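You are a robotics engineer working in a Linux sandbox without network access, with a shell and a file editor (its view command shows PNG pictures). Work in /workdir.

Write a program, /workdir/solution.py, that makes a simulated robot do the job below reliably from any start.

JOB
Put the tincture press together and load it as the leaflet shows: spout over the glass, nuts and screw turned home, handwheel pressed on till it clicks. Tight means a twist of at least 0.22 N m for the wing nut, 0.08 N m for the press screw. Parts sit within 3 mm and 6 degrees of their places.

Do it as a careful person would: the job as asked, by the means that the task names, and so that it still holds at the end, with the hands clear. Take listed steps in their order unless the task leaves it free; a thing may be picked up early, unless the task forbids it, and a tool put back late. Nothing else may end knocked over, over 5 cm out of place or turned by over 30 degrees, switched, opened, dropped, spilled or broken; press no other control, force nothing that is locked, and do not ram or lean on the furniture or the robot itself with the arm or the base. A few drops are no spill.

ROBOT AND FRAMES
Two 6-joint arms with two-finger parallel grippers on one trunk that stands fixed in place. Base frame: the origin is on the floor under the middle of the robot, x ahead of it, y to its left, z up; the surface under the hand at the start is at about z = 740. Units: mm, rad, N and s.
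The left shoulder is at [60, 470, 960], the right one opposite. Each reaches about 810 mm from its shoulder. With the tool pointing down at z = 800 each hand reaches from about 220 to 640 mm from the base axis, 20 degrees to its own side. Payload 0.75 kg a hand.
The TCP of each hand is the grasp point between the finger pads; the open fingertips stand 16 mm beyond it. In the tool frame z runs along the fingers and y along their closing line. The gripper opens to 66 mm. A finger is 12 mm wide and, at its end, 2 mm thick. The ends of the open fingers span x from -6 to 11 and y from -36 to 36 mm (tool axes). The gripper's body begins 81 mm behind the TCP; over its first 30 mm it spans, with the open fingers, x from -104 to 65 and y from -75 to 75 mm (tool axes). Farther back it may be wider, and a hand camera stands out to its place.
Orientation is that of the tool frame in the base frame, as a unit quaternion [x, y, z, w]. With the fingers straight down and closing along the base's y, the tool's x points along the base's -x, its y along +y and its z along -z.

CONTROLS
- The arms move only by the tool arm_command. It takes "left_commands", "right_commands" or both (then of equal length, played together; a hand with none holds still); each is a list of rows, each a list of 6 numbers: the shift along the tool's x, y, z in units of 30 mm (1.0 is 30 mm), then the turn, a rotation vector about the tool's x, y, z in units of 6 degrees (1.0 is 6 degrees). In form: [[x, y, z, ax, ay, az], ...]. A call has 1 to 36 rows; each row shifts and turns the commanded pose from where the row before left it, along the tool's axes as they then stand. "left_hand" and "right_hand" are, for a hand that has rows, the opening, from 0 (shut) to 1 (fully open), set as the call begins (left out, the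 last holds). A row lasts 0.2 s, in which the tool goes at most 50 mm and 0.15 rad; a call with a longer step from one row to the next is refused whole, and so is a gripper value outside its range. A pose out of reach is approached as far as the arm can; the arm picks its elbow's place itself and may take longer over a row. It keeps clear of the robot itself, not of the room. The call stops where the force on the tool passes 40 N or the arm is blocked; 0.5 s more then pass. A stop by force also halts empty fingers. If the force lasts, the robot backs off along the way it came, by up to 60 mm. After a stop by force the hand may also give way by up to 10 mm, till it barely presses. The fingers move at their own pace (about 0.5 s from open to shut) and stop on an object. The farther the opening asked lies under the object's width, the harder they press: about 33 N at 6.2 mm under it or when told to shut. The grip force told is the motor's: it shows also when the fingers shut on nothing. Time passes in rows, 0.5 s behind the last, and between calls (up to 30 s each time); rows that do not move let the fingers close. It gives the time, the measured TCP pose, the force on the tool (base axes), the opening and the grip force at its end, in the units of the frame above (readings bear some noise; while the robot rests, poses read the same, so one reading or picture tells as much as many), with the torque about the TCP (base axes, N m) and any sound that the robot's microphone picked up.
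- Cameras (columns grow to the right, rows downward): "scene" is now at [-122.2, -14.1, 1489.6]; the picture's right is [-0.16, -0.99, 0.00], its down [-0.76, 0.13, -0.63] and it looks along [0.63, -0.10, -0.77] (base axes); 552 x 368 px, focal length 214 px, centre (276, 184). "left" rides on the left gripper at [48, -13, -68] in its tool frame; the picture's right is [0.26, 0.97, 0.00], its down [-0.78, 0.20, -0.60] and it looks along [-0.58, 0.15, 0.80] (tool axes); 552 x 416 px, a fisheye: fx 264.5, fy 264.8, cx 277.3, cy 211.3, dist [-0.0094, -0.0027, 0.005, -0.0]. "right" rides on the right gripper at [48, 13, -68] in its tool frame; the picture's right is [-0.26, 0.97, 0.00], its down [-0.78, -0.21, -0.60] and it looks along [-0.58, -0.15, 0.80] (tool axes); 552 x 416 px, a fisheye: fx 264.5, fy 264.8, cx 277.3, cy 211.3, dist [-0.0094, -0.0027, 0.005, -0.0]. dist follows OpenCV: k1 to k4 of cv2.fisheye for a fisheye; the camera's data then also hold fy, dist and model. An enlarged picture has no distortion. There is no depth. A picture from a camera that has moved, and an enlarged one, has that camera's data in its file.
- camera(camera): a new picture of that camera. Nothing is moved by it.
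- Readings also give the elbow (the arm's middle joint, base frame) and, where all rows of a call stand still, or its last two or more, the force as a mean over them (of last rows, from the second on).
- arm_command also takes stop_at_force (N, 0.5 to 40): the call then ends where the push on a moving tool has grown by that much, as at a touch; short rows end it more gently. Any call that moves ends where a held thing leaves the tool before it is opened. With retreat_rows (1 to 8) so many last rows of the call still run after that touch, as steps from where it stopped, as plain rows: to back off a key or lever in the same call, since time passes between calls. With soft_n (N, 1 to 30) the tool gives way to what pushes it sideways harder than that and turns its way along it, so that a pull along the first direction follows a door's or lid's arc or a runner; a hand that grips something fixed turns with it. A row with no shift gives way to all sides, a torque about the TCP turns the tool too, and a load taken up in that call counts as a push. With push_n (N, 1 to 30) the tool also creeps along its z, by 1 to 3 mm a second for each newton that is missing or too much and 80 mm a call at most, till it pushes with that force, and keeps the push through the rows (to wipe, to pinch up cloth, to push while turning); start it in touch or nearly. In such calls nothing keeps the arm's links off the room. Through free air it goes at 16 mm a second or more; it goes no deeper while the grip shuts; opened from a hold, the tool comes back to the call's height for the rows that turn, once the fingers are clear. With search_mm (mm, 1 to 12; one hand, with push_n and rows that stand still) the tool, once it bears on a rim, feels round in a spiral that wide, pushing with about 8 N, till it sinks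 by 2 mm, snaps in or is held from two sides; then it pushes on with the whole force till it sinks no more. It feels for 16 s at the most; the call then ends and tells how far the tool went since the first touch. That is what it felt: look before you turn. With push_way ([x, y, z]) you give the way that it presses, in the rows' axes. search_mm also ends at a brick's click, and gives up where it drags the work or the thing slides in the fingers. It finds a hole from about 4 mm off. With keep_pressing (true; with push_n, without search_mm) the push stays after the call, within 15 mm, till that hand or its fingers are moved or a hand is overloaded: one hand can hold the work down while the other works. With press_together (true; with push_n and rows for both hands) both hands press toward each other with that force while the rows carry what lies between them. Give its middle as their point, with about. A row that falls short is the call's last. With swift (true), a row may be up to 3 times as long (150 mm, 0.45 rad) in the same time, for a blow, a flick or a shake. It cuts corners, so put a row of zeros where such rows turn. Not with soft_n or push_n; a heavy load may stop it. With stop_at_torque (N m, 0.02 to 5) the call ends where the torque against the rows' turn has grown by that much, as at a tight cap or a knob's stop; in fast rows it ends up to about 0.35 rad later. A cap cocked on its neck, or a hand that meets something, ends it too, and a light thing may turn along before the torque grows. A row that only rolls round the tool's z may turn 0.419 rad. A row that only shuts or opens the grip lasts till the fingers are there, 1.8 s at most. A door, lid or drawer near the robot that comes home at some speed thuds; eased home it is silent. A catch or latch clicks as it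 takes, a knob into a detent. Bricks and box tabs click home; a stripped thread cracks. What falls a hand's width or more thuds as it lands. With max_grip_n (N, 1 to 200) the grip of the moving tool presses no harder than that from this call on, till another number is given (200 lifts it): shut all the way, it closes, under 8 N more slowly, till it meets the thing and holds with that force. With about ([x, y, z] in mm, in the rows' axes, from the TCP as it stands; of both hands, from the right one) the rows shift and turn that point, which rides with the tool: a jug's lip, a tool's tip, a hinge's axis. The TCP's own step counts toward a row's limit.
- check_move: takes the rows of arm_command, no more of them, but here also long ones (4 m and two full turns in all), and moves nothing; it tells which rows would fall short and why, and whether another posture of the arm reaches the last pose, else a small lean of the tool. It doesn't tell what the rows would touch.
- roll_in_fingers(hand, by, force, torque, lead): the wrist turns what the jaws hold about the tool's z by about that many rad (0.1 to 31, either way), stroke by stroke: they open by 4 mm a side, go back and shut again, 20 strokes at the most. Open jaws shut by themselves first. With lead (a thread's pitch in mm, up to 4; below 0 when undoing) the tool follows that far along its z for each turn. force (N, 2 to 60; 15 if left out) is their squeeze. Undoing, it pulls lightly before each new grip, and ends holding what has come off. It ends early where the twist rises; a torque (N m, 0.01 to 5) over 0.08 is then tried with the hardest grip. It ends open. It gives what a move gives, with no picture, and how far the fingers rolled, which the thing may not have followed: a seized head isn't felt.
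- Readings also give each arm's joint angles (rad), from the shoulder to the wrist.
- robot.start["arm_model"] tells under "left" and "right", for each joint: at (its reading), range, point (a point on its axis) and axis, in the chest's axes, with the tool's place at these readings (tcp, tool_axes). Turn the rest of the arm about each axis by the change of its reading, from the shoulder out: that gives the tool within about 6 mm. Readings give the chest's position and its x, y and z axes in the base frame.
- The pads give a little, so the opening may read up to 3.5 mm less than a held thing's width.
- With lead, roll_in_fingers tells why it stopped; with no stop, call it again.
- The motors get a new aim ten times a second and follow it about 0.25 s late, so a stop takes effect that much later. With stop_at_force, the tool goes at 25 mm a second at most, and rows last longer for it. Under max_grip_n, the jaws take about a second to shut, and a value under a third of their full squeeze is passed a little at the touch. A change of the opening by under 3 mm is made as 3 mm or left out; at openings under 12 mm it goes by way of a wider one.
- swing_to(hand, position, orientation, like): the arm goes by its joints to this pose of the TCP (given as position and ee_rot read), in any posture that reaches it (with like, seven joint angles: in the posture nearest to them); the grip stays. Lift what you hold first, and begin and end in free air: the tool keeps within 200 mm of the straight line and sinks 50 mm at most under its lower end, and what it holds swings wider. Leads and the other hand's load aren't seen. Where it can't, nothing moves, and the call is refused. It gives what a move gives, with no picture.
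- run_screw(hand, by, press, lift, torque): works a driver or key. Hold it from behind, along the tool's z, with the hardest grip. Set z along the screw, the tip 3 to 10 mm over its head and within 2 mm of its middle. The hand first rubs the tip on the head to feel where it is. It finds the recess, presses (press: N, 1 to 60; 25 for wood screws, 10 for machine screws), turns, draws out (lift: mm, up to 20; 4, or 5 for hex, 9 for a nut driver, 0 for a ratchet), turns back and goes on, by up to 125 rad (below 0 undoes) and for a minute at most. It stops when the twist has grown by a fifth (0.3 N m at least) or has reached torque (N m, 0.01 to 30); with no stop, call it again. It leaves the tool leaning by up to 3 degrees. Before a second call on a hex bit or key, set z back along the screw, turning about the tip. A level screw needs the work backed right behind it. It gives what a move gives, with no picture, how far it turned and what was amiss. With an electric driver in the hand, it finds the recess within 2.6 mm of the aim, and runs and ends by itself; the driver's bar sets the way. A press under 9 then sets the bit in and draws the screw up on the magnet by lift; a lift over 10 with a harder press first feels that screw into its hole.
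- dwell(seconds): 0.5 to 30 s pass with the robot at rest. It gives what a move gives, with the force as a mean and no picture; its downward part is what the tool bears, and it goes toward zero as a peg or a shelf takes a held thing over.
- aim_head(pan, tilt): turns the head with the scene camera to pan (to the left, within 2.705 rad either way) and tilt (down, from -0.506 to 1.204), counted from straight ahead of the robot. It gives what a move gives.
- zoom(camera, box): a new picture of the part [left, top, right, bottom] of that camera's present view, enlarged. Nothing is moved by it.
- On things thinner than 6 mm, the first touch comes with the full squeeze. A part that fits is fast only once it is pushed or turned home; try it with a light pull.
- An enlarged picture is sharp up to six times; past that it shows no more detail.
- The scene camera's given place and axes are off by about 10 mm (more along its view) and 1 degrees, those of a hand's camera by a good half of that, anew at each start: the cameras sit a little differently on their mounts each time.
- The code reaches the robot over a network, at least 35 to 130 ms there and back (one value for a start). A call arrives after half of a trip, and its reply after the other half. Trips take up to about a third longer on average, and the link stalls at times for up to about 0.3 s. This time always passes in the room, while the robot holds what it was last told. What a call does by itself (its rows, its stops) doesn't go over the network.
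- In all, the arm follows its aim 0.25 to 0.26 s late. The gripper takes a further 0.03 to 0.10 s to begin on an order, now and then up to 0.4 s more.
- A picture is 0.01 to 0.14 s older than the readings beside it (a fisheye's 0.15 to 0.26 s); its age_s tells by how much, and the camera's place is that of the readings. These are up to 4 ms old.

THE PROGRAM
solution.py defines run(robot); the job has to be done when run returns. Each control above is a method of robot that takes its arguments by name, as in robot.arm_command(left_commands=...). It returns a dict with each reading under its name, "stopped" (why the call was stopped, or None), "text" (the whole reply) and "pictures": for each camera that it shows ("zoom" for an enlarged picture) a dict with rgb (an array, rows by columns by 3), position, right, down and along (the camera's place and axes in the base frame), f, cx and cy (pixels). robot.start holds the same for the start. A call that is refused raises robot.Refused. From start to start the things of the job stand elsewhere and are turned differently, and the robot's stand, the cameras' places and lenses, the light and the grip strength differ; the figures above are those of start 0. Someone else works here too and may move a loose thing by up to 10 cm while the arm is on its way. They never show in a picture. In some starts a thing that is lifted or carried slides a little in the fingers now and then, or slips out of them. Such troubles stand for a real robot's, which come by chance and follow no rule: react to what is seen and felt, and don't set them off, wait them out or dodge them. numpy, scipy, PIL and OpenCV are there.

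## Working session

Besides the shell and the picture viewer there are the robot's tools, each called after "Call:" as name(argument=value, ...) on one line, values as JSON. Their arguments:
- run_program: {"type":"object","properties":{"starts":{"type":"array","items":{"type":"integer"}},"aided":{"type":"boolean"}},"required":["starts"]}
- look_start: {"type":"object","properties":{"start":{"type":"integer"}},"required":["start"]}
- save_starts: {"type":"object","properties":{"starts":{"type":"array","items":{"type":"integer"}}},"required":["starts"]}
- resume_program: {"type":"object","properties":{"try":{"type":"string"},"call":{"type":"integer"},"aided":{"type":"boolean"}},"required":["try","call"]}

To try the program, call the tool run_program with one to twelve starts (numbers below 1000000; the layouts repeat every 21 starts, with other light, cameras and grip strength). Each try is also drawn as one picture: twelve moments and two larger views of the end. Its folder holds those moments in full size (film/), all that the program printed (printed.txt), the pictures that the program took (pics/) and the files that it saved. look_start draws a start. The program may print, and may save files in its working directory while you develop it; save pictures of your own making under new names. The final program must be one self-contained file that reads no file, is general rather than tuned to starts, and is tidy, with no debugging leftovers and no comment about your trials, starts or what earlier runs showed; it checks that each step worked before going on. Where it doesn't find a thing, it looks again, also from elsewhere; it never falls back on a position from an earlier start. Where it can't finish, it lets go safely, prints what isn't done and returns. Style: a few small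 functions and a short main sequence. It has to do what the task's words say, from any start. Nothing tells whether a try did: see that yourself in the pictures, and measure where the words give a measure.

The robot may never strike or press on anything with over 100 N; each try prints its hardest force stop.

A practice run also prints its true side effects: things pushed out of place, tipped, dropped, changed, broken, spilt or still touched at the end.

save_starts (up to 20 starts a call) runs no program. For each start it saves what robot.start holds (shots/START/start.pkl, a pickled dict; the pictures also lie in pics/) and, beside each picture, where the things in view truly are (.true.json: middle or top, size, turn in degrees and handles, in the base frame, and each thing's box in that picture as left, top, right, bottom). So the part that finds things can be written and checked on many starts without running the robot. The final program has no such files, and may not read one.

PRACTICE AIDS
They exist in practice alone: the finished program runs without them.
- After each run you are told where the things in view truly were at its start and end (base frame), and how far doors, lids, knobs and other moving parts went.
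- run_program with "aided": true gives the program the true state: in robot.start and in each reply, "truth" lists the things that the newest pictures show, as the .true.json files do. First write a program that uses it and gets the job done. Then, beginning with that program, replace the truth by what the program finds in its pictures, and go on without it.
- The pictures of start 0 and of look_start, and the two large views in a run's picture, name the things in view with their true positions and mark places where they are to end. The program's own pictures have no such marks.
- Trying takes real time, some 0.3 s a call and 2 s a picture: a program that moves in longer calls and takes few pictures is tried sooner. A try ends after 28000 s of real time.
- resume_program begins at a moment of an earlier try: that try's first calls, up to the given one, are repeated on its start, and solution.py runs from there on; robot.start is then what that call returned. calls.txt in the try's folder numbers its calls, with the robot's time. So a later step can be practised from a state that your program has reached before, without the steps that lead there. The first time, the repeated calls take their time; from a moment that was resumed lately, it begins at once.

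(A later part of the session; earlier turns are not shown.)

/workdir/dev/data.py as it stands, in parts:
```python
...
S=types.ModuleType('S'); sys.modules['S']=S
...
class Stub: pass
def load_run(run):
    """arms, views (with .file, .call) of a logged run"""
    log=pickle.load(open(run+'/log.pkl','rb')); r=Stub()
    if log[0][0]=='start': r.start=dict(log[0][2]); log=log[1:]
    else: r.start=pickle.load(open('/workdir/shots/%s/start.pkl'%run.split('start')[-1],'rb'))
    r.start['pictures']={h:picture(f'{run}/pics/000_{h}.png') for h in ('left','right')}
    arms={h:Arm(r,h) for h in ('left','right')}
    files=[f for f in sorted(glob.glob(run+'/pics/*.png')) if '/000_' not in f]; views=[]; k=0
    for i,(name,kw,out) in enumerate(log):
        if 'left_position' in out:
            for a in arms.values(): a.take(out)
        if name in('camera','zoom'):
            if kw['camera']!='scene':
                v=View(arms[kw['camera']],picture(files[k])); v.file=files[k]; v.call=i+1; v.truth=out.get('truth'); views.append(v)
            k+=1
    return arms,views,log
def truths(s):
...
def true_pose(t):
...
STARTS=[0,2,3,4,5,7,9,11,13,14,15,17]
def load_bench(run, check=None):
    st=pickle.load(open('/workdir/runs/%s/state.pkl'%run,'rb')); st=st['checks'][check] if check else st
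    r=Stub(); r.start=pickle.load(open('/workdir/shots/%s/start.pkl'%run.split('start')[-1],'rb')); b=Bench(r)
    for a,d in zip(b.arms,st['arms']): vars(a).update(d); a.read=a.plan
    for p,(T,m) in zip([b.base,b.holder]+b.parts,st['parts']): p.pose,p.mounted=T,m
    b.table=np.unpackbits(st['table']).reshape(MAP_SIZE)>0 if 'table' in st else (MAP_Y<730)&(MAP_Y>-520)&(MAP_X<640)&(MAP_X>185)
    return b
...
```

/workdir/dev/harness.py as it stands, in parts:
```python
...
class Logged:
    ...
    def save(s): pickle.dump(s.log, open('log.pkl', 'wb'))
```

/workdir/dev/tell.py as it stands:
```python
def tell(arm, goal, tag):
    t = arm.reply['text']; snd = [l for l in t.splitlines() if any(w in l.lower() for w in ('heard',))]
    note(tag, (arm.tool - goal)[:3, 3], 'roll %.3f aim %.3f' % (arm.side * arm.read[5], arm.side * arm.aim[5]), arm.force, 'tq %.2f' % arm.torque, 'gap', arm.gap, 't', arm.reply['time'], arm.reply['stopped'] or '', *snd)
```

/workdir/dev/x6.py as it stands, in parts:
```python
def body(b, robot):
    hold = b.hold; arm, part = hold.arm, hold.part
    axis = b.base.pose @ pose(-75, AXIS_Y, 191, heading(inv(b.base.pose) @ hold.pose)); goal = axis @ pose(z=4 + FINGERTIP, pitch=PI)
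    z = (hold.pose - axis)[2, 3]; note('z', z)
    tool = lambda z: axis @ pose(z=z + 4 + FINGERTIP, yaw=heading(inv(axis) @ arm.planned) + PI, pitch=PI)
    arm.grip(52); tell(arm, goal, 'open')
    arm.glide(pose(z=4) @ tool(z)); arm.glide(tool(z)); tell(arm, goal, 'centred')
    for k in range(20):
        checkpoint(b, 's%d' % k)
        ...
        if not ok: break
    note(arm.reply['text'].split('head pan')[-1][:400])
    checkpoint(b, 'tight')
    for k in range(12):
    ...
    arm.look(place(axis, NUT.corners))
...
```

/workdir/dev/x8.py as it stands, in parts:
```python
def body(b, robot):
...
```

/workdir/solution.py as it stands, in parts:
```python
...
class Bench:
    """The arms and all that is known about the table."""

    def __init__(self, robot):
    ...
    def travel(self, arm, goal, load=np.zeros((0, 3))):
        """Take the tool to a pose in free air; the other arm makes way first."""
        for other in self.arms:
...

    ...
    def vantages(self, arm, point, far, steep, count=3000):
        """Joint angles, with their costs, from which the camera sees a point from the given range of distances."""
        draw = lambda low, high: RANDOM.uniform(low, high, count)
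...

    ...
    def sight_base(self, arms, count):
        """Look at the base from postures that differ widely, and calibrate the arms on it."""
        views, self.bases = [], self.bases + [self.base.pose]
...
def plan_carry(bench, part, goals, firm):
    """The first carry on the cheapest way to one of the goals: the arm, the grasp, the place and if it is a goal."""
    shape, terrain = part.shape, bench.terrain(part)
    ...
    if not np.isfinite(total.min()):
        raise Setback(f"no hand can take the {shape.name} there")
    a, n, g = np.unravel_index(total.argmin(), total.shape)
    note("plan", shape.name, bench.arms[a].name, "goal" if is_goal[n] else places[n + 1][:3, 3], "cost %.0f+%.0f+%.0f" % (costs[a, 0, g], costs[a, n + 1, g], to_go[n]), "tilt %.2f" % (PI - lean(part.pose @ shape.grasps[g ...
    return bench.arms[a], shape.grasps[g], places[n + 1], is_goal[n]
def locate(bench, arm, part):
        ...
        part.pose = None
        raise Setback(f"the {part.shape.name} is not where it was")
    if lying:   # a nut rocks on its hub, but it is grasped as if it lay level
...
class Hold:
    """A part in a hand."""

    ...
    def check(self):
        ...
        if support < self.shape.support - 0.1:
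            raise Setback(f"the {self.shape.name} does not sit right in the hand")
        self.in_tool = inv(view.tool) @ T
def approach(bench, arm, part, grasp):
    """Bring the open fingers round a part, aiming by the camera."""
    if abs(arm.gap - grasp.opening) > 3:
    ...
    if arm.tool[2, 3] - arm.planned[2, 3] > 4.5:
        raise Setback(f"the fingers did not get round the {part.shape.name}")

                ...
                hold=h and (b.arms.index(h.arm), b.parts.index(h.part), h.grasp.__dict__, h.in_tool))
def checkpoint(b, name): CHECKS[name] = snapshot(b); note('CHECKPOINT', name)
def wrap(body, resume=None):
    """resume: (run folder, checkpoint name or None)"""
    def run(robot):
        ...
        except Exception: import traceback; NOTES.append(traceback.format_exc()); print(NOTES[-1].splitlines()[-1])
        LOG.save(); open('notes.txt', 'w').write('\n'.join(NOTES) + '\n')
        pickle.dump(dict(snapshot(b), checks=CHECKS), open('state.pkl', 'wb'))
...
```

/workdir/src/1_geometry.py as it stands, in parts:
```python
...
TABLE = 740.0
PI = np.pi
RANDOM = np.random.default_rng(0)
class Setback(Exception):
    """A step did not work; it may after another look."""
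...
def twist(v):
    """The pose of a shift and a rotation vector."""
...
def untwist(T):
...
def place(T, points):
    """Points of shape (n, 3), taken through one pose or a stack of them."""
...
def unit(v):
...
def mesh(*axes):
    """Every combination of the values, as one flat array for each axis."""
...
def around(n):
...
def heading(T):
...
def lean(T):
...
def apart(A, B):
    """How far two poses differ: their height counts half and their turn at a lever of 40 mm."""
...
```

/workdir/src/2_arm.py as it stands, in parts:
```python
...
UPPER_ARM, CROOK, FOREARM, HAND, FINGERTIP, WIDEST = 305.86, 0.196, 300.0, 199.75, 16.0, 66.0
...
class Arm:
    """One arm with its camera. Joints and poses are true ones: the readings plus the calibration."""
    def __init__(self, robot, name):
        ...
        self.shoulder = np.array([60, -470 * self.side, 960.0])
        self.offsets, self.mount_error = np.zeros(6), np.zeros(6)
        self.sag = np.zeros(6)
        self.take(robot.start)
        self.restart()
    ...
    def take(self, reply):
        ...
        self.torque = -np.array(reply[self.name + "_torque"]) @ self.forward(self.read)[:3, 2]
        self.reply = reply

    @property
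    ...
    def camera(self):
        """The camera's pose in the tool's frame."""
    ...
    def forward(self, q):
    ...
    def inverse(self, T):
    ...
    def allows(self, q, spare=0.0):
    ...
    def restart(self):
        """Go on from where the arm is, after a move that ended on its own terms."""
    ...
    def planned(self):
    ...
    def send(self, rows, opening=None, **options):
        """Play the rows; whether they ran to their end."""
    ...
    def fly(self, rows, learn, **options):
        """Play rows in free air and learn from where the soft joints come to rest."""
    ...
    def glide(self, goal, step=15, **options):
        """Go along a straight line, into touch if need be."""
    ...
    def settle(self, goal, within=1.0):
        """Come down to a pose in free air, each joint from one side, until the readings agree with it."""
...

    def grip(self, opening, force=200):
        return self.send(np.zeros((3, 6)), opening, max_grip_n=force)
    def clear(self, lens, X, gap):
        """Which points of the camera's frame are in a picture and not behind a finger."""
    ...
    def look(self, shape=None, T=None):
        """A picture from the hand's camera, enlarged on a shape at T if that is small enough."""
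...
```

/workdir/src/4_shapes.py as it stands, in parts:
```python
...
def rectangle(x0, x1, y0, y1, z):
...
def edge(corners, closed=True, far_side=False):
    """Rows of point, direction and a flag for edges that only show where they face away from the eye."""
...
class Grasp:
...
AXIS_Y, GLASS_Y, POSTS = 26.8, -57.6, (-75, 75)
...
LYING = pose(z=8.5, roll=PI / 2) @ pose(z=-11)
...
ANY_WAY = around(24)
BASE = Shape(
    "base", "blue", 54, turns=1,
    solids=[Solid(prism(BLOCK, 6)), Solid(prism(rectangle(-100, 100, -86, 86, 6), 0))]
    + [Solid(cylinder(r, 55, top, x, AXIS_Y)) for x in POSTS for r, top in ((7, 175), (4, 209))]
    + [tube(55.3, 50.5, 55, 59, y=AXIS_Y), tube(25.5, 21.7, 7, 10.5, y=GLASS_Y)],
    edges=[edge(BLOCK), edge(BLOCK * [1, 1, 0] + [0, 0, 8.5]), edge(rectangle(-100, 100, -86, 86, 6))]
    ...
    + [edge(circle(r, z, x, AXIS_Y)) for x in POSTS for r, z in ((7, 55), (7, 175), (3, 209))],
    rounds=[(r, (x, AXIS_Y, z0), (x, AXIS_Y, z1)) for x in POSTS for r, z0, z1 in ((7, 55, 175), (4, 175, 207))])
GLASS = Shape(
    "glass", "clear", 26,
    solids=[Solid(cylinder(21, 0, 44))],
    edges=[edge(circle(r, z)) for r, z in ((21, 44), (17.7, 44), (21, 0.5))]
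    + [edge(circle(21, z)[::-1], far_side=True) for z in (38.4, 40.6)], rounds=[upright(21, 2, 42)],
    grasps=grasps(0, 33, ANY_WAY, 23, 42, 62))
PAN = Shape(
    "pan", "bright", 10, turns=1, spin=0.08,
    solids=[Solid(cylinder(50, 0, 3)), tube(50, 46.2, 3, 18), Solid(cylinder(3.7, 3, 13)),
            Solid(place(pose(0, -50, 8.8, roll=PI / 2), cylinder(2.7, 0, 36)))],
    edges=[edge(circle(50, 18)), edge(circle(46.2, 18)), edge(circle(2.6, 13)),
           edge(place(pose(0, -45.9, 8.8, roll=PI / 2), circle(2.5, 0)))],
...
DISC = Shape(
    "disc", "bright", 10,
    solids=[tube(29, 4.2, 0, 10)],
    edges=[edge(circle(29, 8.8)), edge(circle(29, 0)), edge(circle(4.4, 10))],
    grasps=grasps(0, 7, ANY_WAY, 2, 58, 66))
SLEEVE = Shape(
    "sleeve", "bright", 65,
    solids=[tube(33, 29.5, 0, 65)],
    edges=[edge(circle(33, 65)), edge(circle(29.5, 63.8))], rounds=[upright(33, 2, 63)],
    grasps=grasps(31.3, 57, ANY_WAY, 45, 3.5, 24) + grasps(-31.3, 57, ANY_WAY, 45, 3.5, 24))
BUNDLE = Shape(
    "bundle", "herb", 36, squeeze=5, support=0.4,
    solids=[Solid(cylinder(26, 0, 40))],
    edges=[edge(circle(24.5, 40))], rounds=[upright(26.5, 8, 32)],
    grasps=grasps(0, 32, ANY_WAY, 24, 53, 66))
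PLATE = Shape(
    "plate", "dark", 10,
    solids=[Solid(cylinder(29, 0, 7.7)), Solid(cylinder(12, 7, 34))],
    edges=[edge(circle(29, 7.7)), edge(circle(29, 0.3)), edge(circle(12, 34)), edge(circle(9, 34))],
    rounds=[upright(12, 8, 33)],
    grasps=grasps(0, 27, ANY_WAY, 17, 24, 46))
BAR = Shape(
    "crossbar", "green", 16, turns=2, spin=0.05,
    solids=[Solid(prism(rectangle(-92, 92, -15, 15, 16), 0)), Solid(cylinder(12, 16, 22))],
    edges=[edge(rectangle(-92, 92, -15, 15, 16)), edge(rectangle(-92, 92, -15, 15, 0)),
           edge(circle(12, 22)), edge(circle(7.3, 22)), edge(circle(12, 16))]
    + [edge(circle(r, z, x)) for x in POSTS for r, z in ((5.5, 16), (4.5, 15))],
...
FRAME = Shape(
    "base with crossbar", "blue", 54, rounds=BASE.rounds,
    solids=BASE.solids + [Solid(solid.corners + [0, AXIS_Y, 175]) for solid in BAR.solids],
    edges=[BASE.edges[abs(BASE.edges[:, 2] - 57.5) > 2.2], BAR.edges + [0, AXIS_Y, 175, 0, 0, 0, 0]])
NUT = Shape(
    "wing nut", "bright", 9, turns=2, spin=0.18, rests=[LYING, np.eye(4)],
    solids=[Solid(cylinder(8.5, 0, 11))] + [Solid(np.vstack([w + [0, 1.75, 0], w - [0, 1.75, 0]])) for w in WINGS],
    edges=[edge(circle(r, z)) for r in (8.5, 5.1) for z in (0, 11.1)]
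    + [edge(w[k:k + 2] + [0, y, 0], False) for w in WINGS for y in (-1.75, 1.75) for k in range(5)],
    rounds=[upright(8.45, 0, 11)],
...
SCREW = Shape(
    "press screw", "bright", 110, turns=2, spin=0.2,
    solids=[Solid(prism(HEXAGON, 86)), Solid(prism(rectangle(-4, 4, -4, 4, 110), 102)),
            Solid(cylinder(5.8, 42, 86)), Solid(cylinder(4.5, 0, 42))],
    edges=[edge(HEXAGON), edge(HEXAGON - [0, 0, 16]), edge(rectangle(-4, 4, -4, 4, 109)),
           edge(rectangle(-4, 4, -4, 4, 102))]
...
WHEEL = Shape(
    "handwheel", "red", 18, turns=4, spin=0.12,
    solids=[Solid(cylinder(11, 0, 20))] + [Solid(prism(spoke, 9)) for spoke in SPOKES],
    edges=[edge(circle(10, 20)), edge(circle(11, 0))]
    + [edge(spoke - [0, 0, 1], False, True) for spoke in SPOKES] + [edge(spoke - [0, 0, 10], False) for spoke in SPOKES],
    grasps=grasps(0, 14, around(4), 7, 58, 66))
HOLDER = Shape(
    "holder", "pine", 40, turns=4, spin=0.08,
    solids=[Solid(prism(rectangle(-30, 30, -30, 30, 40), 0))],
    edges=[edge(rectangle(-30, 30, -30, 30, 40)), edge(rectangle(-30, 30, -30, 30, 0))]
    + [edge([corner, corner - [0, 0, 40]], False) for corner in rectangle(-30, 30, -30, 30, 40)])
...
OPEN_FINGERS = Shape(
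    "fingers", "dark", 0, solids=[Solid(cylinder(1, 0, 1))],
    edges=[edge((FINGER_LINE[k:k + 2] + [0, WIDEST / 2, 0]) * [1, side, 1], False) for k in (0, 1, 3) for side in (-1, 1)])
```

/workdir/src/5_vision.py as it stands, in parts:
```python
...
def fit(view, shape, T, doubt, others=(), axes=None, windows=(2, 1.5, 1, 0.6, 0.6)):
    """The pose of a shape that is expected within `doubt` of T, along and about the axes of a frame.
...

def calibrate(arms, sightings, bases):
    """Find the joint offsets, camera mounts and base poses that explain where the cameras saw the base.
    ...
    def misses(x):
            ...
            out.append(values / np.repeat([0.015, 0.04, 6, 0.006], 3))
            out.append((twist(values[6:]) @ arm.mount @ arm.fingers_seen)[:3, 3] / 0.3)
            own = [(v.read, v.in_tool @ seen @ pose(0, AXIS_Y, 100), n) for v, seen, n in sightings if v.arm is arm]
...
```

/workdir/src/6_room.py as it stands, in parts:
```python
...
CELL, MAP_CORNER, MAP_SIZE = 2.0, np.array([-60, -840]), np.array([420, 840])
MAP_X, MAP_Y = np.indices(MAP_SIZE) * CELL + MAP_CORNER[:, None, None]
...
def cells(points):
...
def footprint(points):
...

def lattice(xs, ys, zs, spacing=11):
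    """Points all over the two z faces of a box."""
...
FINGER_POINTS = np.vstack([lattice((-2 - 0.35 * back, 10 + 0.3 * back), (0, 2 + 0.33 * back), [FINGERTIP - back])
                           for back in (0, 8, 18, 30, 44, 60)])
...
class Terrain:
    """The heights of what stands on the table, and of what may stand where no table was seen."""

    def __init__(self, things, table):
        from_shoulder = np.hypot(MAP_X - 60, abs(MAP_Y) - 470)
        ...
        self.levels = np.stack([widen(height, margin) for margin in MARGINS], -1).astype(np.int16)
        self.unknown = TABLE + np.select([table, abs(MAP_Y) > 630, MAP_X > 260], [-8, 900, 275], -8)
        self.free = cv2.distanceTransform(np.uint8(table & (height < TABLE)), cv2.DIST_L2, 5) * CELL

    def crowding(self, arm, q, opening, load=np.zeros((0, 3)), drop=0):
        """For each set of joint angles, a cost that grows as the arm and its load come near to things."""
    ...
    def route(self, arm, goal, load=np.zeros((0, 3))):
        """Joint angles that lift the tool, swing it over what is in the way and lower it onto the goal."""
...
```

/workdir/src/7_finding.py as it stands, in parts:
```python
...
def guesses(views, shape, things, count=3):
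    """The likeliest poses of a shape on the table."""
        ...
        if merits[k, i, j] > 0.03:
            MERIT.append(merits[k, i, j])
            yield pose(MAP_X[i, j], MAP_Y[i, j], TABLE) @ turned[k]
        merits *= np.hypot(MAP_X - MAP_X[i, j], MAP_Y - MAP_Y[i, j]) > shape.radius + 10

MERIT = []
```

```bash
cd /workdir && grep -l drag runs/*/printed.txt; for f in $(grep -l drag runs/*/printed.txt); do echo == $f; cut -c1-200 $f | head -32; done
```

```text
runs/010_start6/printed.txt
runs/013_start6/printed.txt
== runs/010_start6/printed.txt
at right t 7.0 p [538.2 -39.6 897. ] z [ 0.28  0.26 -0.93] yaw 46.3 F [-9.5, -8.8, -0.7] T [0.11, -0.06, 0.01] gap 65.9 gf 0.2 q [0.73, 0.878, 0.0, 0.775, 0.009, 1.101, -0.087] None
shut right t 8.5 p [539.3 -40.7 897. ] z [ 0.28  0.26 -0.92] yaw 46.2 F [-9.1, -8.7, -0.5] T [0.11, -0.06, 0.01] gap 13.8 gf 33.8 q [0.728, 0.878, 0.0, 0.773, 0.01, 1.103, -0.087] None
up right t 9.9 p [539.2 -40.8 897.1] z [ 0.28  0.26 -0.93] yaw 46.3 F [-4.8, -4.4, -3.5] T [0.14, -0.13, -0.01] gap 13.8 gf 33.0 q [0.728, 0.878, 0.0, 0.771, 0.01, 1.105, -0.087] None
up right t 11.3 p [539.1 -40.8 897.2] z [ 0.27  0.25 -0.93] yaw 46.2 F [-8.1, -6.3, -8.2] T [0.23, -0.1, 0.01] gap 13.8 gf 32.9 q [0.728, 0.887, 0.0, 0.752, 0.012, 1.124, -0.087] None
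up right t 12.7 p [538.4 -41.2 897.4] z [ 0.26  0.25 -0.93] yaw 46.3 F [-8.3, -7.1, -10.7] T [0.27, -0.08, 0.04] gap 13.8 gf 33.2 q [0.728, 0.894, 0.0, 0.737, 0.012, 1.143, -0.087] None
up right t 14.1 p [535.9 -42.1 897.5] z [ 0.25  0.24 -0.94] yaw 46.2 F [-10.7, -9.7, -12.8] T [0.26, -0.02, 0.01] gap 13.8 gf 33.0 q [0.728, 0.899, 0.0, 0.721, 0.014, 1.173, -0.086] None
up right t 15.5 p [534.8 -42.8 897.8] z [ 0.24  0.23 -0.94] yaw 46.3 F [-10.8, -9.1, -15.3] T [0.29, -0.02, -0.03] gap 13.8 gf 33.2 q [0.73, 0.906, 0.0, 0.705, 0.014, 1.194, -0.086] None
up right t 16.9 p [532.2 -42.4 899.4] z [ 0.23  0.22 -0.95] yaw 46.6 F [-14.7, -12.4, -18.0] T [0.17, -0.02, -0.04] gap 13.8 gf 33.2 q [0.731, 0.911, 0.0, 0.688, 0.014, 1.222, -0.086] None
dn right t 19.8 p [538.5 -45.  897.6] z [ 0.25  0.23 -0.94] yaw 46.0 F [-1.8, -3.7, 4.3] T [-0.21, 0.49, 0.07] gap 13.8 gf 33.1 q [0.724, 0.899, 0.0, 0.723, 0.009, 1.171, -0.086] None
drag right t 21.8 p [537.3 -46.4 897.7] z [ 0.29  0.26 -0.92] yaw 45.1 F [20.0, 13.7, -1.4] T [0.14, 0.23, 0.08] gap 13.8 gf 32.9 q [0.726, 0.838, 0.0, 0.846, 0.002, 1.059, -0.068] None
[([515.0, 34.0, 844.0], -94.0, 0)]
drag right t 23.9 p [526.3 -53.2 897.8] z [ 0.29  0.25 -0.92] yaw 44.3 F [20.9, 11.9, -3.3] T [0.28, 0.12, 0.06] gap 13.8 gf 32.5 q [0.733, 0.778, 0.0, 0.958, -0.014, 1.012, -0.042] None
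[([509.0, 29.0, 844.0], -97.0, 0)]
drag right t 26.0 p [512.3 -59.9 897.9] z [ 0.3   0.24 -0.92] yaw 43.7 F [20.1, 8.8, -2.1] T [0.22, 0.23, 0.07] gap 13.8 gf 33.0 q [0.744, 0.716, 0.0, 1.073, -0.028, 0.963, -0.014] None
[([502.0, 24.0, 844.0], -102.0, 0)]
drag right t 28.1 p [498.5 -65.3 897.7] z [ 0.3   0.24 -0.92] yaw 43.0 F [19.2, 6.2, -1.5] T [0.28, 0.3, -0.02] gap 13.8 gf 33.1 q [0.757, 0.661, 0.0, 1.171, -0.042, 0.922, 0.019] None
[([494.0, 20.0, 844.0], -106.0, 0)]
drag right t 30.2 p [483.8 -69.  897.9] z [ 0.3   0.23 -0.93] yaw 42.4 F [18.4, 6.1, -2.5] T [0.23, 0.14, -0.15] gap 13.8 gf 32.7 q [0.773, 0.614, 0.0, 1.255, -0.058, 0.888, 0.052] None
[([486.0, 16.0, 844.0], -111.0, 0)]
drag right t 32.3 p [468.2 -72.  897.9] z [ 0.3   0.22 -0.93] yaw 42.4 F [18.3, 1.9, -3.7] T [0.3, 0.19, -0.13] gap 13.8 gf 32.5 q [0.792, 0.571, 0.0, 1.33, -0.073, 0.862, 0.084] None
[([477.0, 13.0, 844.0], -116.0, 0)]
== runs/013_start6/printed.txt
at right t 7.1 p [537.3 -39.6 897.3] z [ 0.28  0.26 -0.92] yaw 46.3 F [-9.4, -9.4, -2.5] T [0.09, -0.04, -0.01] gap 65.9 gf 0.0 q [0.731, 0.867, 0.0, 0.792, 0.01, 1.089, -0.086] None
shut right t 8.5 p [539.2 -40.4 897.4] z [ 0.27  0.26 -0.93] yaw 46.3 F [-6.0, -5.7, 0.8] T [0.26, 0.22, 0.01] gap 13.8 gf 33.2 q [0.726, 0.878, 0.0, 0.773, 0.016, 1.103, -0.089] None
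drag right t 11.5 p [513.7 -57.2 897.1] z [ 0.31  0.25 -0.92] yaw 43.6 F [18.9, 8.8, 0.3] T [0.23, 0.26, 0.07] gap 13.8 gf 33.5 q [0.747, 0.712, 0.0, 1.091, -0.033, 0.927, -0.007] None
[([503.0, 27.0, 844.0], -102.0, 0)]
drag right t 14.6 p [469.1 -72.1 896.9] z [ 0.32  0.24 -0.92] yaw 41.7 F [18.4, 3.9, 0.6] T [0.14, 0.14, -0.08] gap 13.8 gf 33.0 q [0.792, 0.56, 0.0, 1.36, -0.084, 0.819, 0.101] None
[([479.0, 14.0, 844.0], -115.0, 0)]
drag right t 17.7 p [416.2 -72.8 896.9] z [ 0.32  0.23 -0.92] yaw 41.4 F [18.3, 1.9, 0.5] T [0.15, 0.15, -0.12] gap 13.8 gf 33.4 q [0.876, 0.449, 0.0, 1.55, -0.143, 0.754, 0.229] None
[([449.0, 10.0, 844.0], -131.0, 0)]
0 [ 335.45 -378.35  770.95] [ 0.02  0.   -1.  ] [1.0, -0.2, 1.4]
0 [ 335.37 -378.37  766.94] [ 0.02  0.   -1.  ] [0.2, 0.0, 2.0]
0 [ 333.93 -378.65  761.37] [ 0.02  0.   -1.  ] [1.6, 0.5, 2.1]
0 [ 333.16 -378.91  757.36] [ 0.01  0.   -1.  ] [0.3, -1.2, 1.5]
0 [ 333.18 -379.08  755.36] [ 0.01  0.   -1.  ] [-1.7, -2.8, 13.4]
0 [ 333.56 -378.95  755.37] [ 0.01  0.   -1.  ] [-6.7, -4.2, 27.6]
0 [ 334.84 -379.58  755.96] [ 0.02  0.   -1.  ] [1.0, -0.9, 0.7]
0 [ 335.26 -379.61  755.39] [ 0.02  0.   -1.  ] [-0.9, -2.4, 11.5]
0 [ 335.45 -379.55  755.4 ] [ 0.02  0.   -1.  ] [-6.6, -4.2, 32.0]
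1 [ 336.21 -378.3   770.82] [ 0.02  0.   -1.  ] [-0.4, -0.3, 2.4]
1 [ 336.32 -378.25  766.78] [ 0.02  0.   -1.  ] [0.2, -0.3, 2.6]
1 [ 336.38 -378.22  762.75] [ 0.02  0.   -1.  ] [-0.6, -1.1, 2.8]
1 [ 335.99 -378.33  757.56] [ 0.01  0.   -1.  ] [-0.1, -0.8, 1.9]
1 [ 336.16 -377.66  755.55] [ 0.02  0.   -1.  ] [-1.6, -3.1, 9.7]
1 [ 335.9  -377.74  755.42] [ 0.02  0.   -1.  ] [-2.9, -2.2, 22.1]
1 [ 335.96 -377.9   755.42] [ 0.02  0.   -1.  ] [1.5, -1.4, 3.6]
1 [ 336.36 -377.86  755.42] [ 0.02  0.   -1.  ] [-5.1, -2.7, 17.7]
1 [ 335.85 -378.02  755.16] [ 0.02  0.   -1.  ] [-8.6, -3.6, 33.5]
```

```bash
cd /workdir && cp -r src /tmp/src_before && python3 - <<'E'
p='src/6_room.py'; s=open(p).read()
s=s.replace('''    """The heights of what stands on the table, and of what may stand where no table was seen."""

    def __init__(self, things, table):''','''    """The heights of what stands on the table, and of what may stand beyond the stretch that the parts lie on."""

    def __init__(self, things, beyond):''')
s=s.replace("np.select([table, abs(MAP_Y) > 630,","np.select([beyond < 70, abs(MAP_Y) > 630,")
s=s.replace("self.free = cv2.distanceTransform(np.uint8(table & (height < TABLE)), cv2.DIST_L2, 5) * CELL","self.free = depth_inside((beyond < 20) & (height < TABLE))")
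s=s.replace('''def lattice(''','''def depth_inside(mask):
    return cv2.distanceTransform(np.uint8(mask), cv2.DIST_L2, 5) * CELL


def lattice(''')
open(p,'w').write(s)

p='src/4_shapes.py'; s=open(p).read()
s=s.replace('''for r, z0, z1 in ((7, 55, 175), (4, 175, 207))])''','''for r, z0, z1 in ((7, 55, 175), (4, 175, 207))],
    grasps=[grasp for x in POSTS for grasp in grasps(0, 135, ANY_WAY, 60, 14, 60, (0.5, 0.65, 0.8), frame=pose(x, AXIS_Y))])''')
open(p,'w').write(s)

p='src/2_arm.py'; s=open(p).read()
s=s.replace("        self.sag = np.zeros(6)\n","        self.sag, self.heard_snap = np.zeros(6), False\n")
s=s.replace("        self.reply = reply\n","        self.heard_snap |= \"snap\" in reply[\"text\"]\n        self.reply = reply\n")
s=s.replace('''    def grip(self''','''    def push(self, force, **options):
        """Press straight down with a force in N."""
        self.send(np.zeros((5, 6)), push_n=force, push_way=(-self.tool[2, :3]).tolist(), **options)

    def grip(self''')
open(p,'w').write(s)

p='src/7_finding.py'; s=open(p).read()
s=s.replace("            MERIT.append(merits[k, i, j])\n","").replace("\n\nMERIT = []\n","")
s+='''

def rivals(shape, T):
    """The poses that a rough look cannot tell from T."""
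    if shape is NUT and T[2, 3] < TABLE + 20:
        return np.concatenate([pose(*NUT.middle(T)[:2, 3], TABLE, around(12)) @ rest for rest in NUT.rests])
    return T @ pose(yaw=SCREW.yaws(PI / 6)) if shape is SCREW else [T]


'''
open(p,'w').write(s)
E
cat > src/8_bench.py <<'E'
# ---------------------------------------------------------------- the bench

@dataclass(eq=False)
class Part:
    shape: Shape
    seat: np.ndarray = None     # its place in the base's frame
    entry: float = 0            # how far above the seat it first meets what takes it
    drop: float = 0             # how far above the seat the fingers must let it go
    pitch: float = 0            # of its thread
    twist: float = 0            # at which it is tight, in N m
    pose: np.ndarray = None     # where in the room it was last
    lost: bool = True           # not known to lie there any more
    mounted: bool = False

    @property
    def corners(self):
        return place(self.pose, self.shape.corners)


class Bench:
    """The arms and all that is known about the table."""

    def __init__(self, robot):
        self.arms = [Arm(robot, name) for name in ("left", "right")]
        self.base, self.holder = Part(BASE), Part(HOLDER)
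        self.parts = [Part(GLASS, pose(0, GLASS_Y, 8), 3), Part(PAN, pose(0, AXIS_Y, 56), 4),
                      Part(DISC, pose(0, AXIS_Y, 60), 10), Part(SLEEVE, pose(0, AXIS_Y, 60), 10),
                      Part(BUNDLE, pose(0, AXIS_Y, 70), 55, 36), Part(PLATE, pose(0, AXIS_Y, 110), 15),
                      Part(BAR, pose(0, AXIS_Y, 175), 34),
                      *(Part(NUT, pose(x, AXIS_Y, 191), 18, 8, 1.25, 0.22) for x in POSTS),
                      Part(SCREW, pose(0, AXIS_Y, 138), 59, 15, 3, 0.08), Part(WHEEL, pose(0, AXIS_Y, 240), 8, 3)]
        self.bar, self.screw, self.wheel = self.parts[6], self.parts[9], self.parts[10]
        self.everything = [self.base, self.holder] + self.parts
        self.beyond = np.full(MAP_SIZE, np.inf)     # the distance from the stretch of table that the parts lie on
        self.sightings, self.bases, self.hold = [], [], None

    def things(self, *without):
        return [(part.shape, part.pose) for part in self.everything if not part.lost and part not in without]

    def put(self, part, T):
        """Note where a part is; what is mounted on the base goes with the base."""
        for other in self.parts:
            if other.mounted and part is self.base:
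                other.pose = T @ inv(part.pose) @ other.pose
        part.pose, part.lost = T, False

    def terrain(self, *without):
        return Terrain(self.things(*without), self.beyond)

    def from_shoulders(self, points):
        return norm(points[..., None, :2] - [arm.shoulder[:2] for arm in self.arms], axis=-1)

    def travel(self, arm, goal):
        """Take the tool to a pose in free air; the other arm makes way first."""
        for other in self.arms:
            if other is not arm:
                self.park(other)
        self.swing(arm, goal)

    def swing(self, arm, goal):
        load = self.hold.load if self.hold and self.hold.arm is arm else np.zeros((0, 3))
        arm.fly(arm.rows(self.terrain().route(arm, goal, load), 40), 0.6)

    def park(self, arm):
        home = pose(285, -470 * arm.side, 1080, 0, PI)
        if norm(arm.tool[:3, 3] - home[:3, 3]) > 30:
            self.swing(arm, home)

    def vantages(self, arm, point, far, steep, count=3000):
        """Joint angles, with their costs, from which the camera sees a point from the given range of distances."""
        def draw(low, high):
            return RANDOM.uniform(low, high, count)

        cameras = (pose(*point, draw(-PI, PI), PI - steep * np.sqrt(draw(0, 1))) @ pose(z=-draw(*far), yaw=draw(-PI, PI))
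                   @ pose(pitch=draw(-0.2, 0.2), roll=draw(-0.45, -0.05)))
        q = arm.inverse(cameras @ inv(arm.camera))
        q = q[arm.allows(q, 0.05)][:600]
        tilt = PI - lean(arm.forward(q)) if len(q) else 0
        return q, self.terrain().crowding(arm, q, WIDEST, drop=15) + 20 * np.maximum(tilt - 0.9, 0)

    def go_over(self, point, far, steep, arms):
        """Bring one of the cameras to where it looks down on a point; gives its arm."""
        options = []
        for arm in arms:
            q, costs = self.vantages(arm, point, far, steep)
            if len(q):
                cameras = arm.forward(q) @ arm.camera
                costs += (norm(cameras[:, :3, 3] - point, axis=1) / 2 + norm(cameras[:, :2, 3] - point[:2], axis=1)
                          + 20 * abs(q - arm.joints).max(1) + 400 * cameras[:, 2, 2]) / 20
                options.append((costs.min(), arm, q[costs.argmin()]))
        cost, arm, q = min(options, key=lambda option: option[0], default=(np.inf, None, None))
        if not np.isfinite(cost):
            raise Setback("no camera can get a view there")
        self.travel(arm, arm.forward(q))
        return arm

    def survey_views(self):
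        return [self.go_over(np.array([x, -arm.side * y, TABLE]), (340, 460), 0.6, [arm]).look()
                for arm in self.arms for x, y in ((300, 480), (520, 420), (560, 120), (300, 130))]

    def views_round(self, T):
        """Two wide views, from different sides, of the table under a pose."""
        middle = np.r_[np.clip(T[:2, 3], (260, -600), (560, 600)), TABLE]
        return [self.go_over(middle + [0, y, 0], (320, 460), 0.7, self.arms).look() for y in (-70, 70)]

    def find_fingers(self, views):
        """Fix each camera's place on its hand by where it sees the open fingers."""
        for arm in self.arms:
            seen = [inv(view.pose) @ fit(view, OPEN_FINGERS, view.tool, [6, 4, 7, 0, 0, 0], axes=view.tool)[0]
                    for view in views if view.arm is arm]
            arm.fingers_seen = np.median(seen, 0)
            arm.mount_error[:3] = -(arm.mount @ arm.fingers_seen)[:3, 3]

    def sight_base(self, count):
        """Look at the base from postures that differ widely, and calibrate the arms on it."""
        views, bases = [], self.bases + [self.base.pose]
        for arm in self.arms:
            used = [view.read for view, _, _ in self.sightings if view.arm is arm] + [arm.read]
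            q, costs = self.vantages(arm, self.base.pose[:3, 3] + [0, 0, 80], (260, 480), 1.0, 6000)
            far = norm(arm.forward(q)[:, :3, 3] - self.base.pose[:3, 3], axis=1)
            for _ in range(count):
                novelty = norm((q[:, None] - used) * [1, 1, 1, 1.5, 1.5, 0.5], axis=2).min(1)
                used.append(q[np.argmax(novelty - far / 300 - costs / 5)])
                self.travel(arm, arm.forward(used[-1]))
                views.append(arm.look(BASE, self.base.pose))
        for doubt in (0.3,) if self.bases else (1.4, 1, 0.4):
            fits = [fit(view, BASE, bases[-1], doubt * np.array([18, 18, 12, 0.035, 0.035, 0.05]), self.things(self.base),
                        windows=(3, 3, 2, 1.5, 1, 1, 1)) for view in views]
            found = [(view, inv(view.pose) @ T, len(self.bases)) for view, (T, support) in zip(views, fits) if support > 0.65]
            note("sight", np.array([support for _, support in fits]) * 100)
            if len(found) < count:
                raise Setback("the base could not be measured")
            calibrate(self.arms, self.sightings + found, bases)
        self.sightings, self.bases = self.sightings + found, bases
        self.put(self.base, bases[-1])


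def measure(bench, view, part, starts, doubt):
    """Fit a part to a view from each of the starting poses and note the best; gives how far the part has moved."""
    shape, whole, windows = part.shape, [part], (2, 1.5, 1, 0.6, 0.6)
    if part is bench.base:
        shape, whole = (FRAME, [part, bench.bar]) if bench.bar.mounted else (BASE, whole)
        windows = (3, 2, 1.5, 1, 1)
    others = bench.things(*whole) + ([(bench.hold.shape, bench.hold.pose)] if bench.hold else [])
    fits = [fit(view, shape, T, [*doubt[:5], max(doubt[5], 0.2 * (lean(T) > 0.5))], others, windows=windows) for T in starts]
    T, support = max(fits, key=lambda found: found[1])
    note("measure", part.shape.name, view.arm.name, "%.2f" % support, untwist(inv(part.pose) @ T) * DEG, np.sort([f[1] * 100 for f in fits])[::-1][1:6] if len(fits) > 1 else "")
    if support < shape.support:
        part.lost = True
        raise Setback(f"the {part.shape.name} is not where it was")
    if lean(T) > 0.5:   # a nut rocks on its hub, but it is grasped as if it lay level
        T = NUT.middle(T) @ pose(z=-8.5) @ LYING
    shift = apart(T, part.pose)
    bench.put(part, T)
    return shift


def locate(bench, arm, part):
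    """Measure a part's pose from where the hand is."""
    doubt = [4, 4, 3, 0.008, 0.008, 0.02] if part is bench.base else [6, 6, 4, 0.015, 0.015, 0]
    return measure(bench, arm.look(part.shape, part.pose), part, [part.pose], doubt)


def inspect(bench, part, guess):
    """Go and see whether a part lies at about the guessed pose."""
    bench.put(part, guess)
    try:
        arm = bench.go_over(part.shape.middle(guess)[:3, 3], (170 + part.shape.height, 450), 0.8, bench.arms)
        view = arm.look(part.shape, guess)
        measure(bench, view, part, rivals(part.shape, guess), [7, 7, 3, 0.008, 0.008, 0.06 * (part.shape.turns > 0)])
        measure(bench, view, part, [part.pose], [2, 2, 2, 0.01, 0.01, 0])
    except Setback:
        part.lost = True
    return not part.lost


def places_to_look(bench, part):
    """Where a lost part may be: at its last place, near there, or anywhere on the table."""
    last = part.pose
    if last is not None:
        yield last
    if part is bench.screw:
        find(bench, bench.holder)
        yield bench.holder.pose @ pose(z=8)
        return
    if last is not None:
        yield from guesses(bench.views_round(last), part.shape, bench.things(part), 2)
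    yield from guesses(bench.survey_views(), part.shape, bench.things(part), 4)


def find(bench, part):
    last = part.pose
    if not any(inspect(bench, part, guess) for guess in places_to_look(bench, part)):
        part.pose = last
        raise Setback(f"the {part.shape.name} cannot be found")


def survey(bench):
    """Look the table over, calibrate the arms on the base and find every part."""
    views = bench.survey_views()
    bench.find_fingers(views)
    clearest_first = [BASE, BAR, WHEEL, HOLDER, SCREW, PAN, SLEEVE, DISC, BUNDLE, PLATE, NUT, GLASS]
    for part in sorted(bench.everything, key=lambda part: clearest_first.index(part.shape)):
        if part is bench.screw:
            bench.put(part, bench.holder.pose @ pose(z=8))
            continue
        guess = next(guesses(views, part.shape, bench.things(part)), None)
        if guess is None:
            raise Setback(f"the {part.shape.name} is not in view")
        bench.put(part, guess)
        if part is bench.base:
            bench.sight_base(5)
    for part in sorted(bench.everything[1:], key=lambda part: -part.pose[1, 3]):
        inspect(bench, part, part.pose)
    bench.beyond = depth_inside(~footprint(np.vstack([part.corners for part in bench.everything if not part.lost])))


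E
cat > src/9_handling.py <<'E'
# ---------------------------------------------------------------- picking and placing

HOVER, RELAY = 45, 25      # the height to look from; the cost of setting a part down on the way
IN_HAND = np.array([2.5, 0.7, 2.5, 0.025, 0.06, 0.02])


def efforts(arm, grasps, places, terrain):
    """The cost of holding a part at each of the places by each of the grasps; infinite where the arm cannot."""
    tools = places[:, None] @ np.array([grasp.tool for grasp in grasps])
    openings = np.broadcast_to([grasp.opening for grasp in grasps], tools.shape[:2])
    tilt, costs = PI - lean(tools), np.full(tools.shape[:2], np.inf)
    q, above = arm.inverse(tools), arm.inverse(pose(z=HOVER + 15) @ tools)
    able = (tilt < 0.95) & arm.allows(q, 0.07) & arm.allows(above, 0.03) & (abs(q - above).max(-1) < 1)
    costs[able] = (12 * tilt[able] + 25 * np.maximum(1.0 - above[able, 2], 0) + 20 * np.maximum(0.65 - q[able, 4], 0)
                   + terrain.crowding(arm, q[able], openings[able]))
    return costs


def free_spots(shape, room, count):
    """Poses on the table in which a shape can be set down, by a map of the room that there is round each place."""
    spots = np.argwhere(room > shape.radius + 20)
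    x, y = (spots[RANDOM.integers(len(spots), size=count)] * CELL + MAP_CORNER).T if len(spots) else np.zeros((2, 0))
    rests = np.array(shape.rests)[RANDOM.integers(len(shape.rests), size=len(x))]
    return pose(x, y, TABLE, RANDOM.uniform(-PI, PI, len(x))) @ rests


def plan_carry(bench, part, goals, firm):
    """The first carry on the cheapest way to one of the goals: the arm, the grasp, the place and if it is a goal."""
    shape, terrain = part.shape, bench.terrain(part)
    places = np.concatenate([[part.pose], goals])
    costs = np.array([efforts(arm, shape.grasps, places, terrain) for arm in bench.arms])
    costs[:, 1:, [firm and not grasp.firm for grasp in shape.grasps]] = np.inf
    if (costs[:, :1] + costs[:, 1:]).min() > RELAY + 10 and shape is not SCREW:
        shared = np.hypot(MAP_X - 60, abs(MAP_Y) + 470) < 690
        near = np.hypot(MAP_X - part.pose[0, 3], MAP_Y - part.pose[1, 3]) < 200
        count = 12000 // len(shape.grasps)
        spots = np.concatenate([free_spots(shape, terrain.free * zone, count // n) for zone, n in ((shared, 1), (near, 2))])
        places = np.concatenate([places, spots])
        costs = np.hstack([costs, [efforts(arm, shape.grasps, spots, terrain) for arm in bench.arms]])
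    is_goal = np.arange(1, len(places)) <= len(goals)
    to_go = np.where(is_goal, 0, np.inf)
    for _ in range(2):
        holding = (costs[:, 1:] + to_go[:, None]).min(1, keepdims=True)
        to_go = np.where(is_goal, 0, (costs[:, 1:] + holding).min((0, 2)) + RELAY)
    total = costs[:, :1] + costs[:, 1:] + (to_go + norm(places[1:, :3, 3] - part.pose[:3, 3], axis=1) / 100)[:, None]
    if not np.isfinite(total.min()):
        raise Setback(f"no hand can take the {shape.name} there")
    a, n, g = np.unravel_index(total.argmin(), total.shape)
    note("plan", shape.name, bench.arms[a].name, part.pose[:2, 3], "goal" if is_goal[n] else "", places[n + 1][:3, 3], "cost %.0f+%.0f+%.0f" % (costs[a, 0, g], costs[a, n + 1, g], to_go[n]), "tilt %.2f" % (PI - lean(part.pose @ shape.grasps[g].tool)))
    return bench.arms[a], shape.grasps[g], places[n + 1], is_goal[n]


class Hold:
    """A part in a hand."""

    def __init__(self, arm, part, grasp):
        self.arm, self.part, self.grasp, self.shape, self.origin = arm, part, grasp, part.shape, part.pose
        shift = (inv(arm.tool) @ part.pose @ grasp.tool)[:3, 3]
        self.in_tool = pose(shift[0], 0, shift[2]) @ inv(grasp.tool)

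    @property
    def pose(self):
        return self.arm.tool @ self.in_tool

    @property
    def load(self):
        return place(self.in_tool, self.shape.cloud)

    def see(self):
        """Measure how the part sits between the fingers; whether it was found there."""
        view = self.arm.look(self.shape, self.pose)
        fits = [fit(view, self.shape, self.pose, scale * IN_HAND, axes=self.arm.tool @ pose(z=8)) for scale in (1, 3)]
        T, support = fits[int(fits[1][1] > fits[0][1] + 0.08)]
        note("hand", self.shape.name, "%.2f %.2f" % (fits[0][1], fits[1][1]), "gap", self.arm.gap, untwist(inv(view.tool) @ T @ self.grasp.tool) * DEG)
        if support >= self.shape.support - 0.1:
            self.in_tool = inv(view.tool) @ T
        return support >= self.shape.support - 0.1

    def check(self):
        if not (-6 < self.arm.gap - self.grasp.width < 3 and self.see()):
            raise Setback(f"the {self.shape.name} does not sit right in the hand")


def approach(bench, arm, part, grasp):
    """Bring the open fingers round a part, aiming by the camera."""
    if abs(arm.gap - grasp.opening) > 3:
        arm.grip(grasp.opening)
    bench.travel(arm, pose(z=HOVER) @ part.pose @ grasp.tool)
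    locate(bench, arm, part)
    for _ in range(3):
        tool = part.pose @ grasp.tool
        tips = place(tool, FINGER_POINTS)[:, 2].min()
        arm.settle(pose(z=np.clip(part.corners[:, 2].max() + 6 - tips, 10, HOVER)) @ tool, 1.3)
        if locate(bench, arm, part) < 1.5:
            break
    arm.glide(part.pose @ grasp.tool)
    note("at", untwist(inv(part.pose @ grasp.tool) @ arm.tool) * DEG)
    if arm.tool[2, 3] - arm.planned[2, 3] > 4.5:
        raise Setback(f"the fingers did not get round the {part.shape.name}")


def pick(bench, arm, part, grasp):
    approach(bench, arm, part, grasp)
    arm.grip(0, part.shape.squeeze)
    bench.hold, part.lost, part.mounted = Hold(arm, part, grasp), True, False
    arm.glide(pose(z=HOVER) @ arm.planned, 10)
    bench.hold.check()


def release(arm, opening, rise=HOVER):
    """Take the strain off the arm, open the fingers and lift them."""
    arm.glide(arm.tool)
    arm.grip(opening)
    arm.glide(pose(z=rise) @ arm.planned)


def let_go(bench):
    hold, bench.hold = bench.hold, None
    bench.put(hold.part, hold.pose)
    release(hold.arm, hold.grasp.opening)


def lower(arm, goal, entry, drop=0):
    """Take the tool down to a goal, feeling for the way in if what it holds stands on an edge."""
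    for depth in sorted({max(entry - 7, drop - 2.5), drop - 2.5}, reverse=True):
        arm.glide(pose(z=depth) @ goal, 5)
        note("depth", depth, (arm.tool - goal)[:3, 3], arm.force)
        if entry and arm.tool[2, 3] - goal[2, 3] > max(depth, drop) + 2.6:
            arm.push(6, search_mm=5)
            note("search", (arm.tool - goal)[:3, 3], arm.force, arm.reply["text"].split("head pan")[-1][:300])
            goal = pose(*(arm.tool - goal)[:2, 3]) @ goal


def set_down(bench, spot):
    hold, entry = bench.hold, 32 * (bench.hold.shape is SCREW)
    bench.travel(hold.arm, pose(z=entry + 25) @ spot @ inv(hold.in_tool))
    hold.see()
    hold.arm.settle(pose(z=entry + 10) @ spot @ inv(hold.in_tool), 1.5)
    lower(hold.arm, pose(z=-2.5) @ spot @ inv(hold.in_tool), entry)
    let_go(bench)
    hold.part.pose = pose(*(hold.part.pose - spot)[:3, 3]) @ spot
    locate(bench, hold.arm, hold.part)


def fetch(bench, part, goals, firm):
    """Get the part into a hand that can hold it at one of the goals; gives that goal."""
    for _ in range(4):
        arm, grasp, spot, is_goal = plan_carry(bench, part, goals, firm)
        pick(bench, arm, part, grasp)
        if is_goal:
            return spot
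        set_down(bench, spot)
    raise Setback(f"the {part.shape.name} does not get to its place")


def align(bench, seat, height):
    """Hold the part just over its seat, by what the camera shows of both; gives the tool's pose at the seat."""
    def over(z):
        return bench.base.pose @ pose(z=z) @ seat @ inv(hold.in_tool)

    hold = bench.hold
    bench.travel(hold.arm, over(height + 14))
    for turn in range(4):
        hold.check()
        locate(bench, hold.arm, bench.base)
        note("off", untwist(inv(bench.base.pose @ pose(z=height) @ seat) @ hold.pose) * DEG)
        if turn and apart(hold.arm.tool, over(height)) < 1.3:
            break
        hold.arm.settle(over(height))
    return over(0)


def sits(bench, part, slack=0):
    """Whether the part is on its seat, or at most `slack` above it."""
    off = inv(bench.base.pose @ part.seat) @ part.pose
    turns = 0 if part.pitch else part.shape.turns
    turn = abs(np.angle(np.exp(1j * heading(off) * turns))) / max(turns, 1)
    errors = np.array([norm(place(off, np.array([[0, 0, part.shape.height / 2]]))[0, :2]), max(off[2, 3] - slack, -off[2, 3]), lean(off), turn])
    note("SITS", part.shape.name, errors * [1, 1, 57.3, 57.3], off[2, 3].round(1))
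    return np.all(errors < np.array([2.7, 2.7, 0.09, 0.065]) * (3 if part.shape is BUNDLE else 1))


def put_on(bench, part):
    """Take a part to the press and lower it onto its seat."""
    seats = part.seat @ pose(yaw=around(24 if part.pitch else part.shape.turns or 24))
    goal = fetch(bench, part, bench.base.pose @ pose(z=part.drop) @ seats, True)
    arm, seat = bench.hold.arm, pose(z=-part.drop) @ inv(bench.base.pose) @ goal
    checkpoint(bench, part.shape.name + " held")
    lower(arm, align(bench, seat, part.entry + 4), part.entry, part.drop)
    let_go(bench)
    part.pose, part.mounted = bench.base.pose @ seat if part.shape is BUNDLE else part.pose, True
    locate(bench, arm, bench.base)
    locate(bench, arm, part)


E
cat > src/9s_base.py <<'E'
# ---------------------------------------------------------------- sliding the base within reach

WORKED_AT = np.array([(0, AXIS_Y, 0), (POSTS[0], AXIS_Y, 0), (POSTS[1], AXIS_Y, 0), (0, GLASS_Y, 0)])
UPRIGHT_REACH = np.array([515, 545, 545, 575])      # of a hand that points down at each of those points


def shortfall(bench, bases):
    """For each pose of the base, by how much the arms fall short of the work on it."""
    far = bench.from_shoulders(place(bases, WORKED_AT))
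    screw = np.maximum(far[:, 0] - 650, bench.from_shoulders(bench.screw.pose[:3, 3]) - 700).min(1)
    return np.maximum((far.min(2) - UPRIGHT_REACH).max(1), screw)


def slides(start, post, shifts, count=12):
    """The poses that the base passes through, trailing like a cart, as its post is pulled by each of the shifts."""
    yaws, lever = [np.full(len(shifts), heading(start))], complex(post[0], post[1] - 15)
    for _ in range(count):
        across = np.imag(np.conj(lever * np.exp(1j * yaws[-1])) * (shifts @ [1, 1j]))
        yaws.append(yaws[-1] + across / count / (85**2 + abs(lever) ** 2))
    track = place(start, post[None])[0, :2] + shifts[:, None] * np.linspace(0, 1, count + 1)[:, None]
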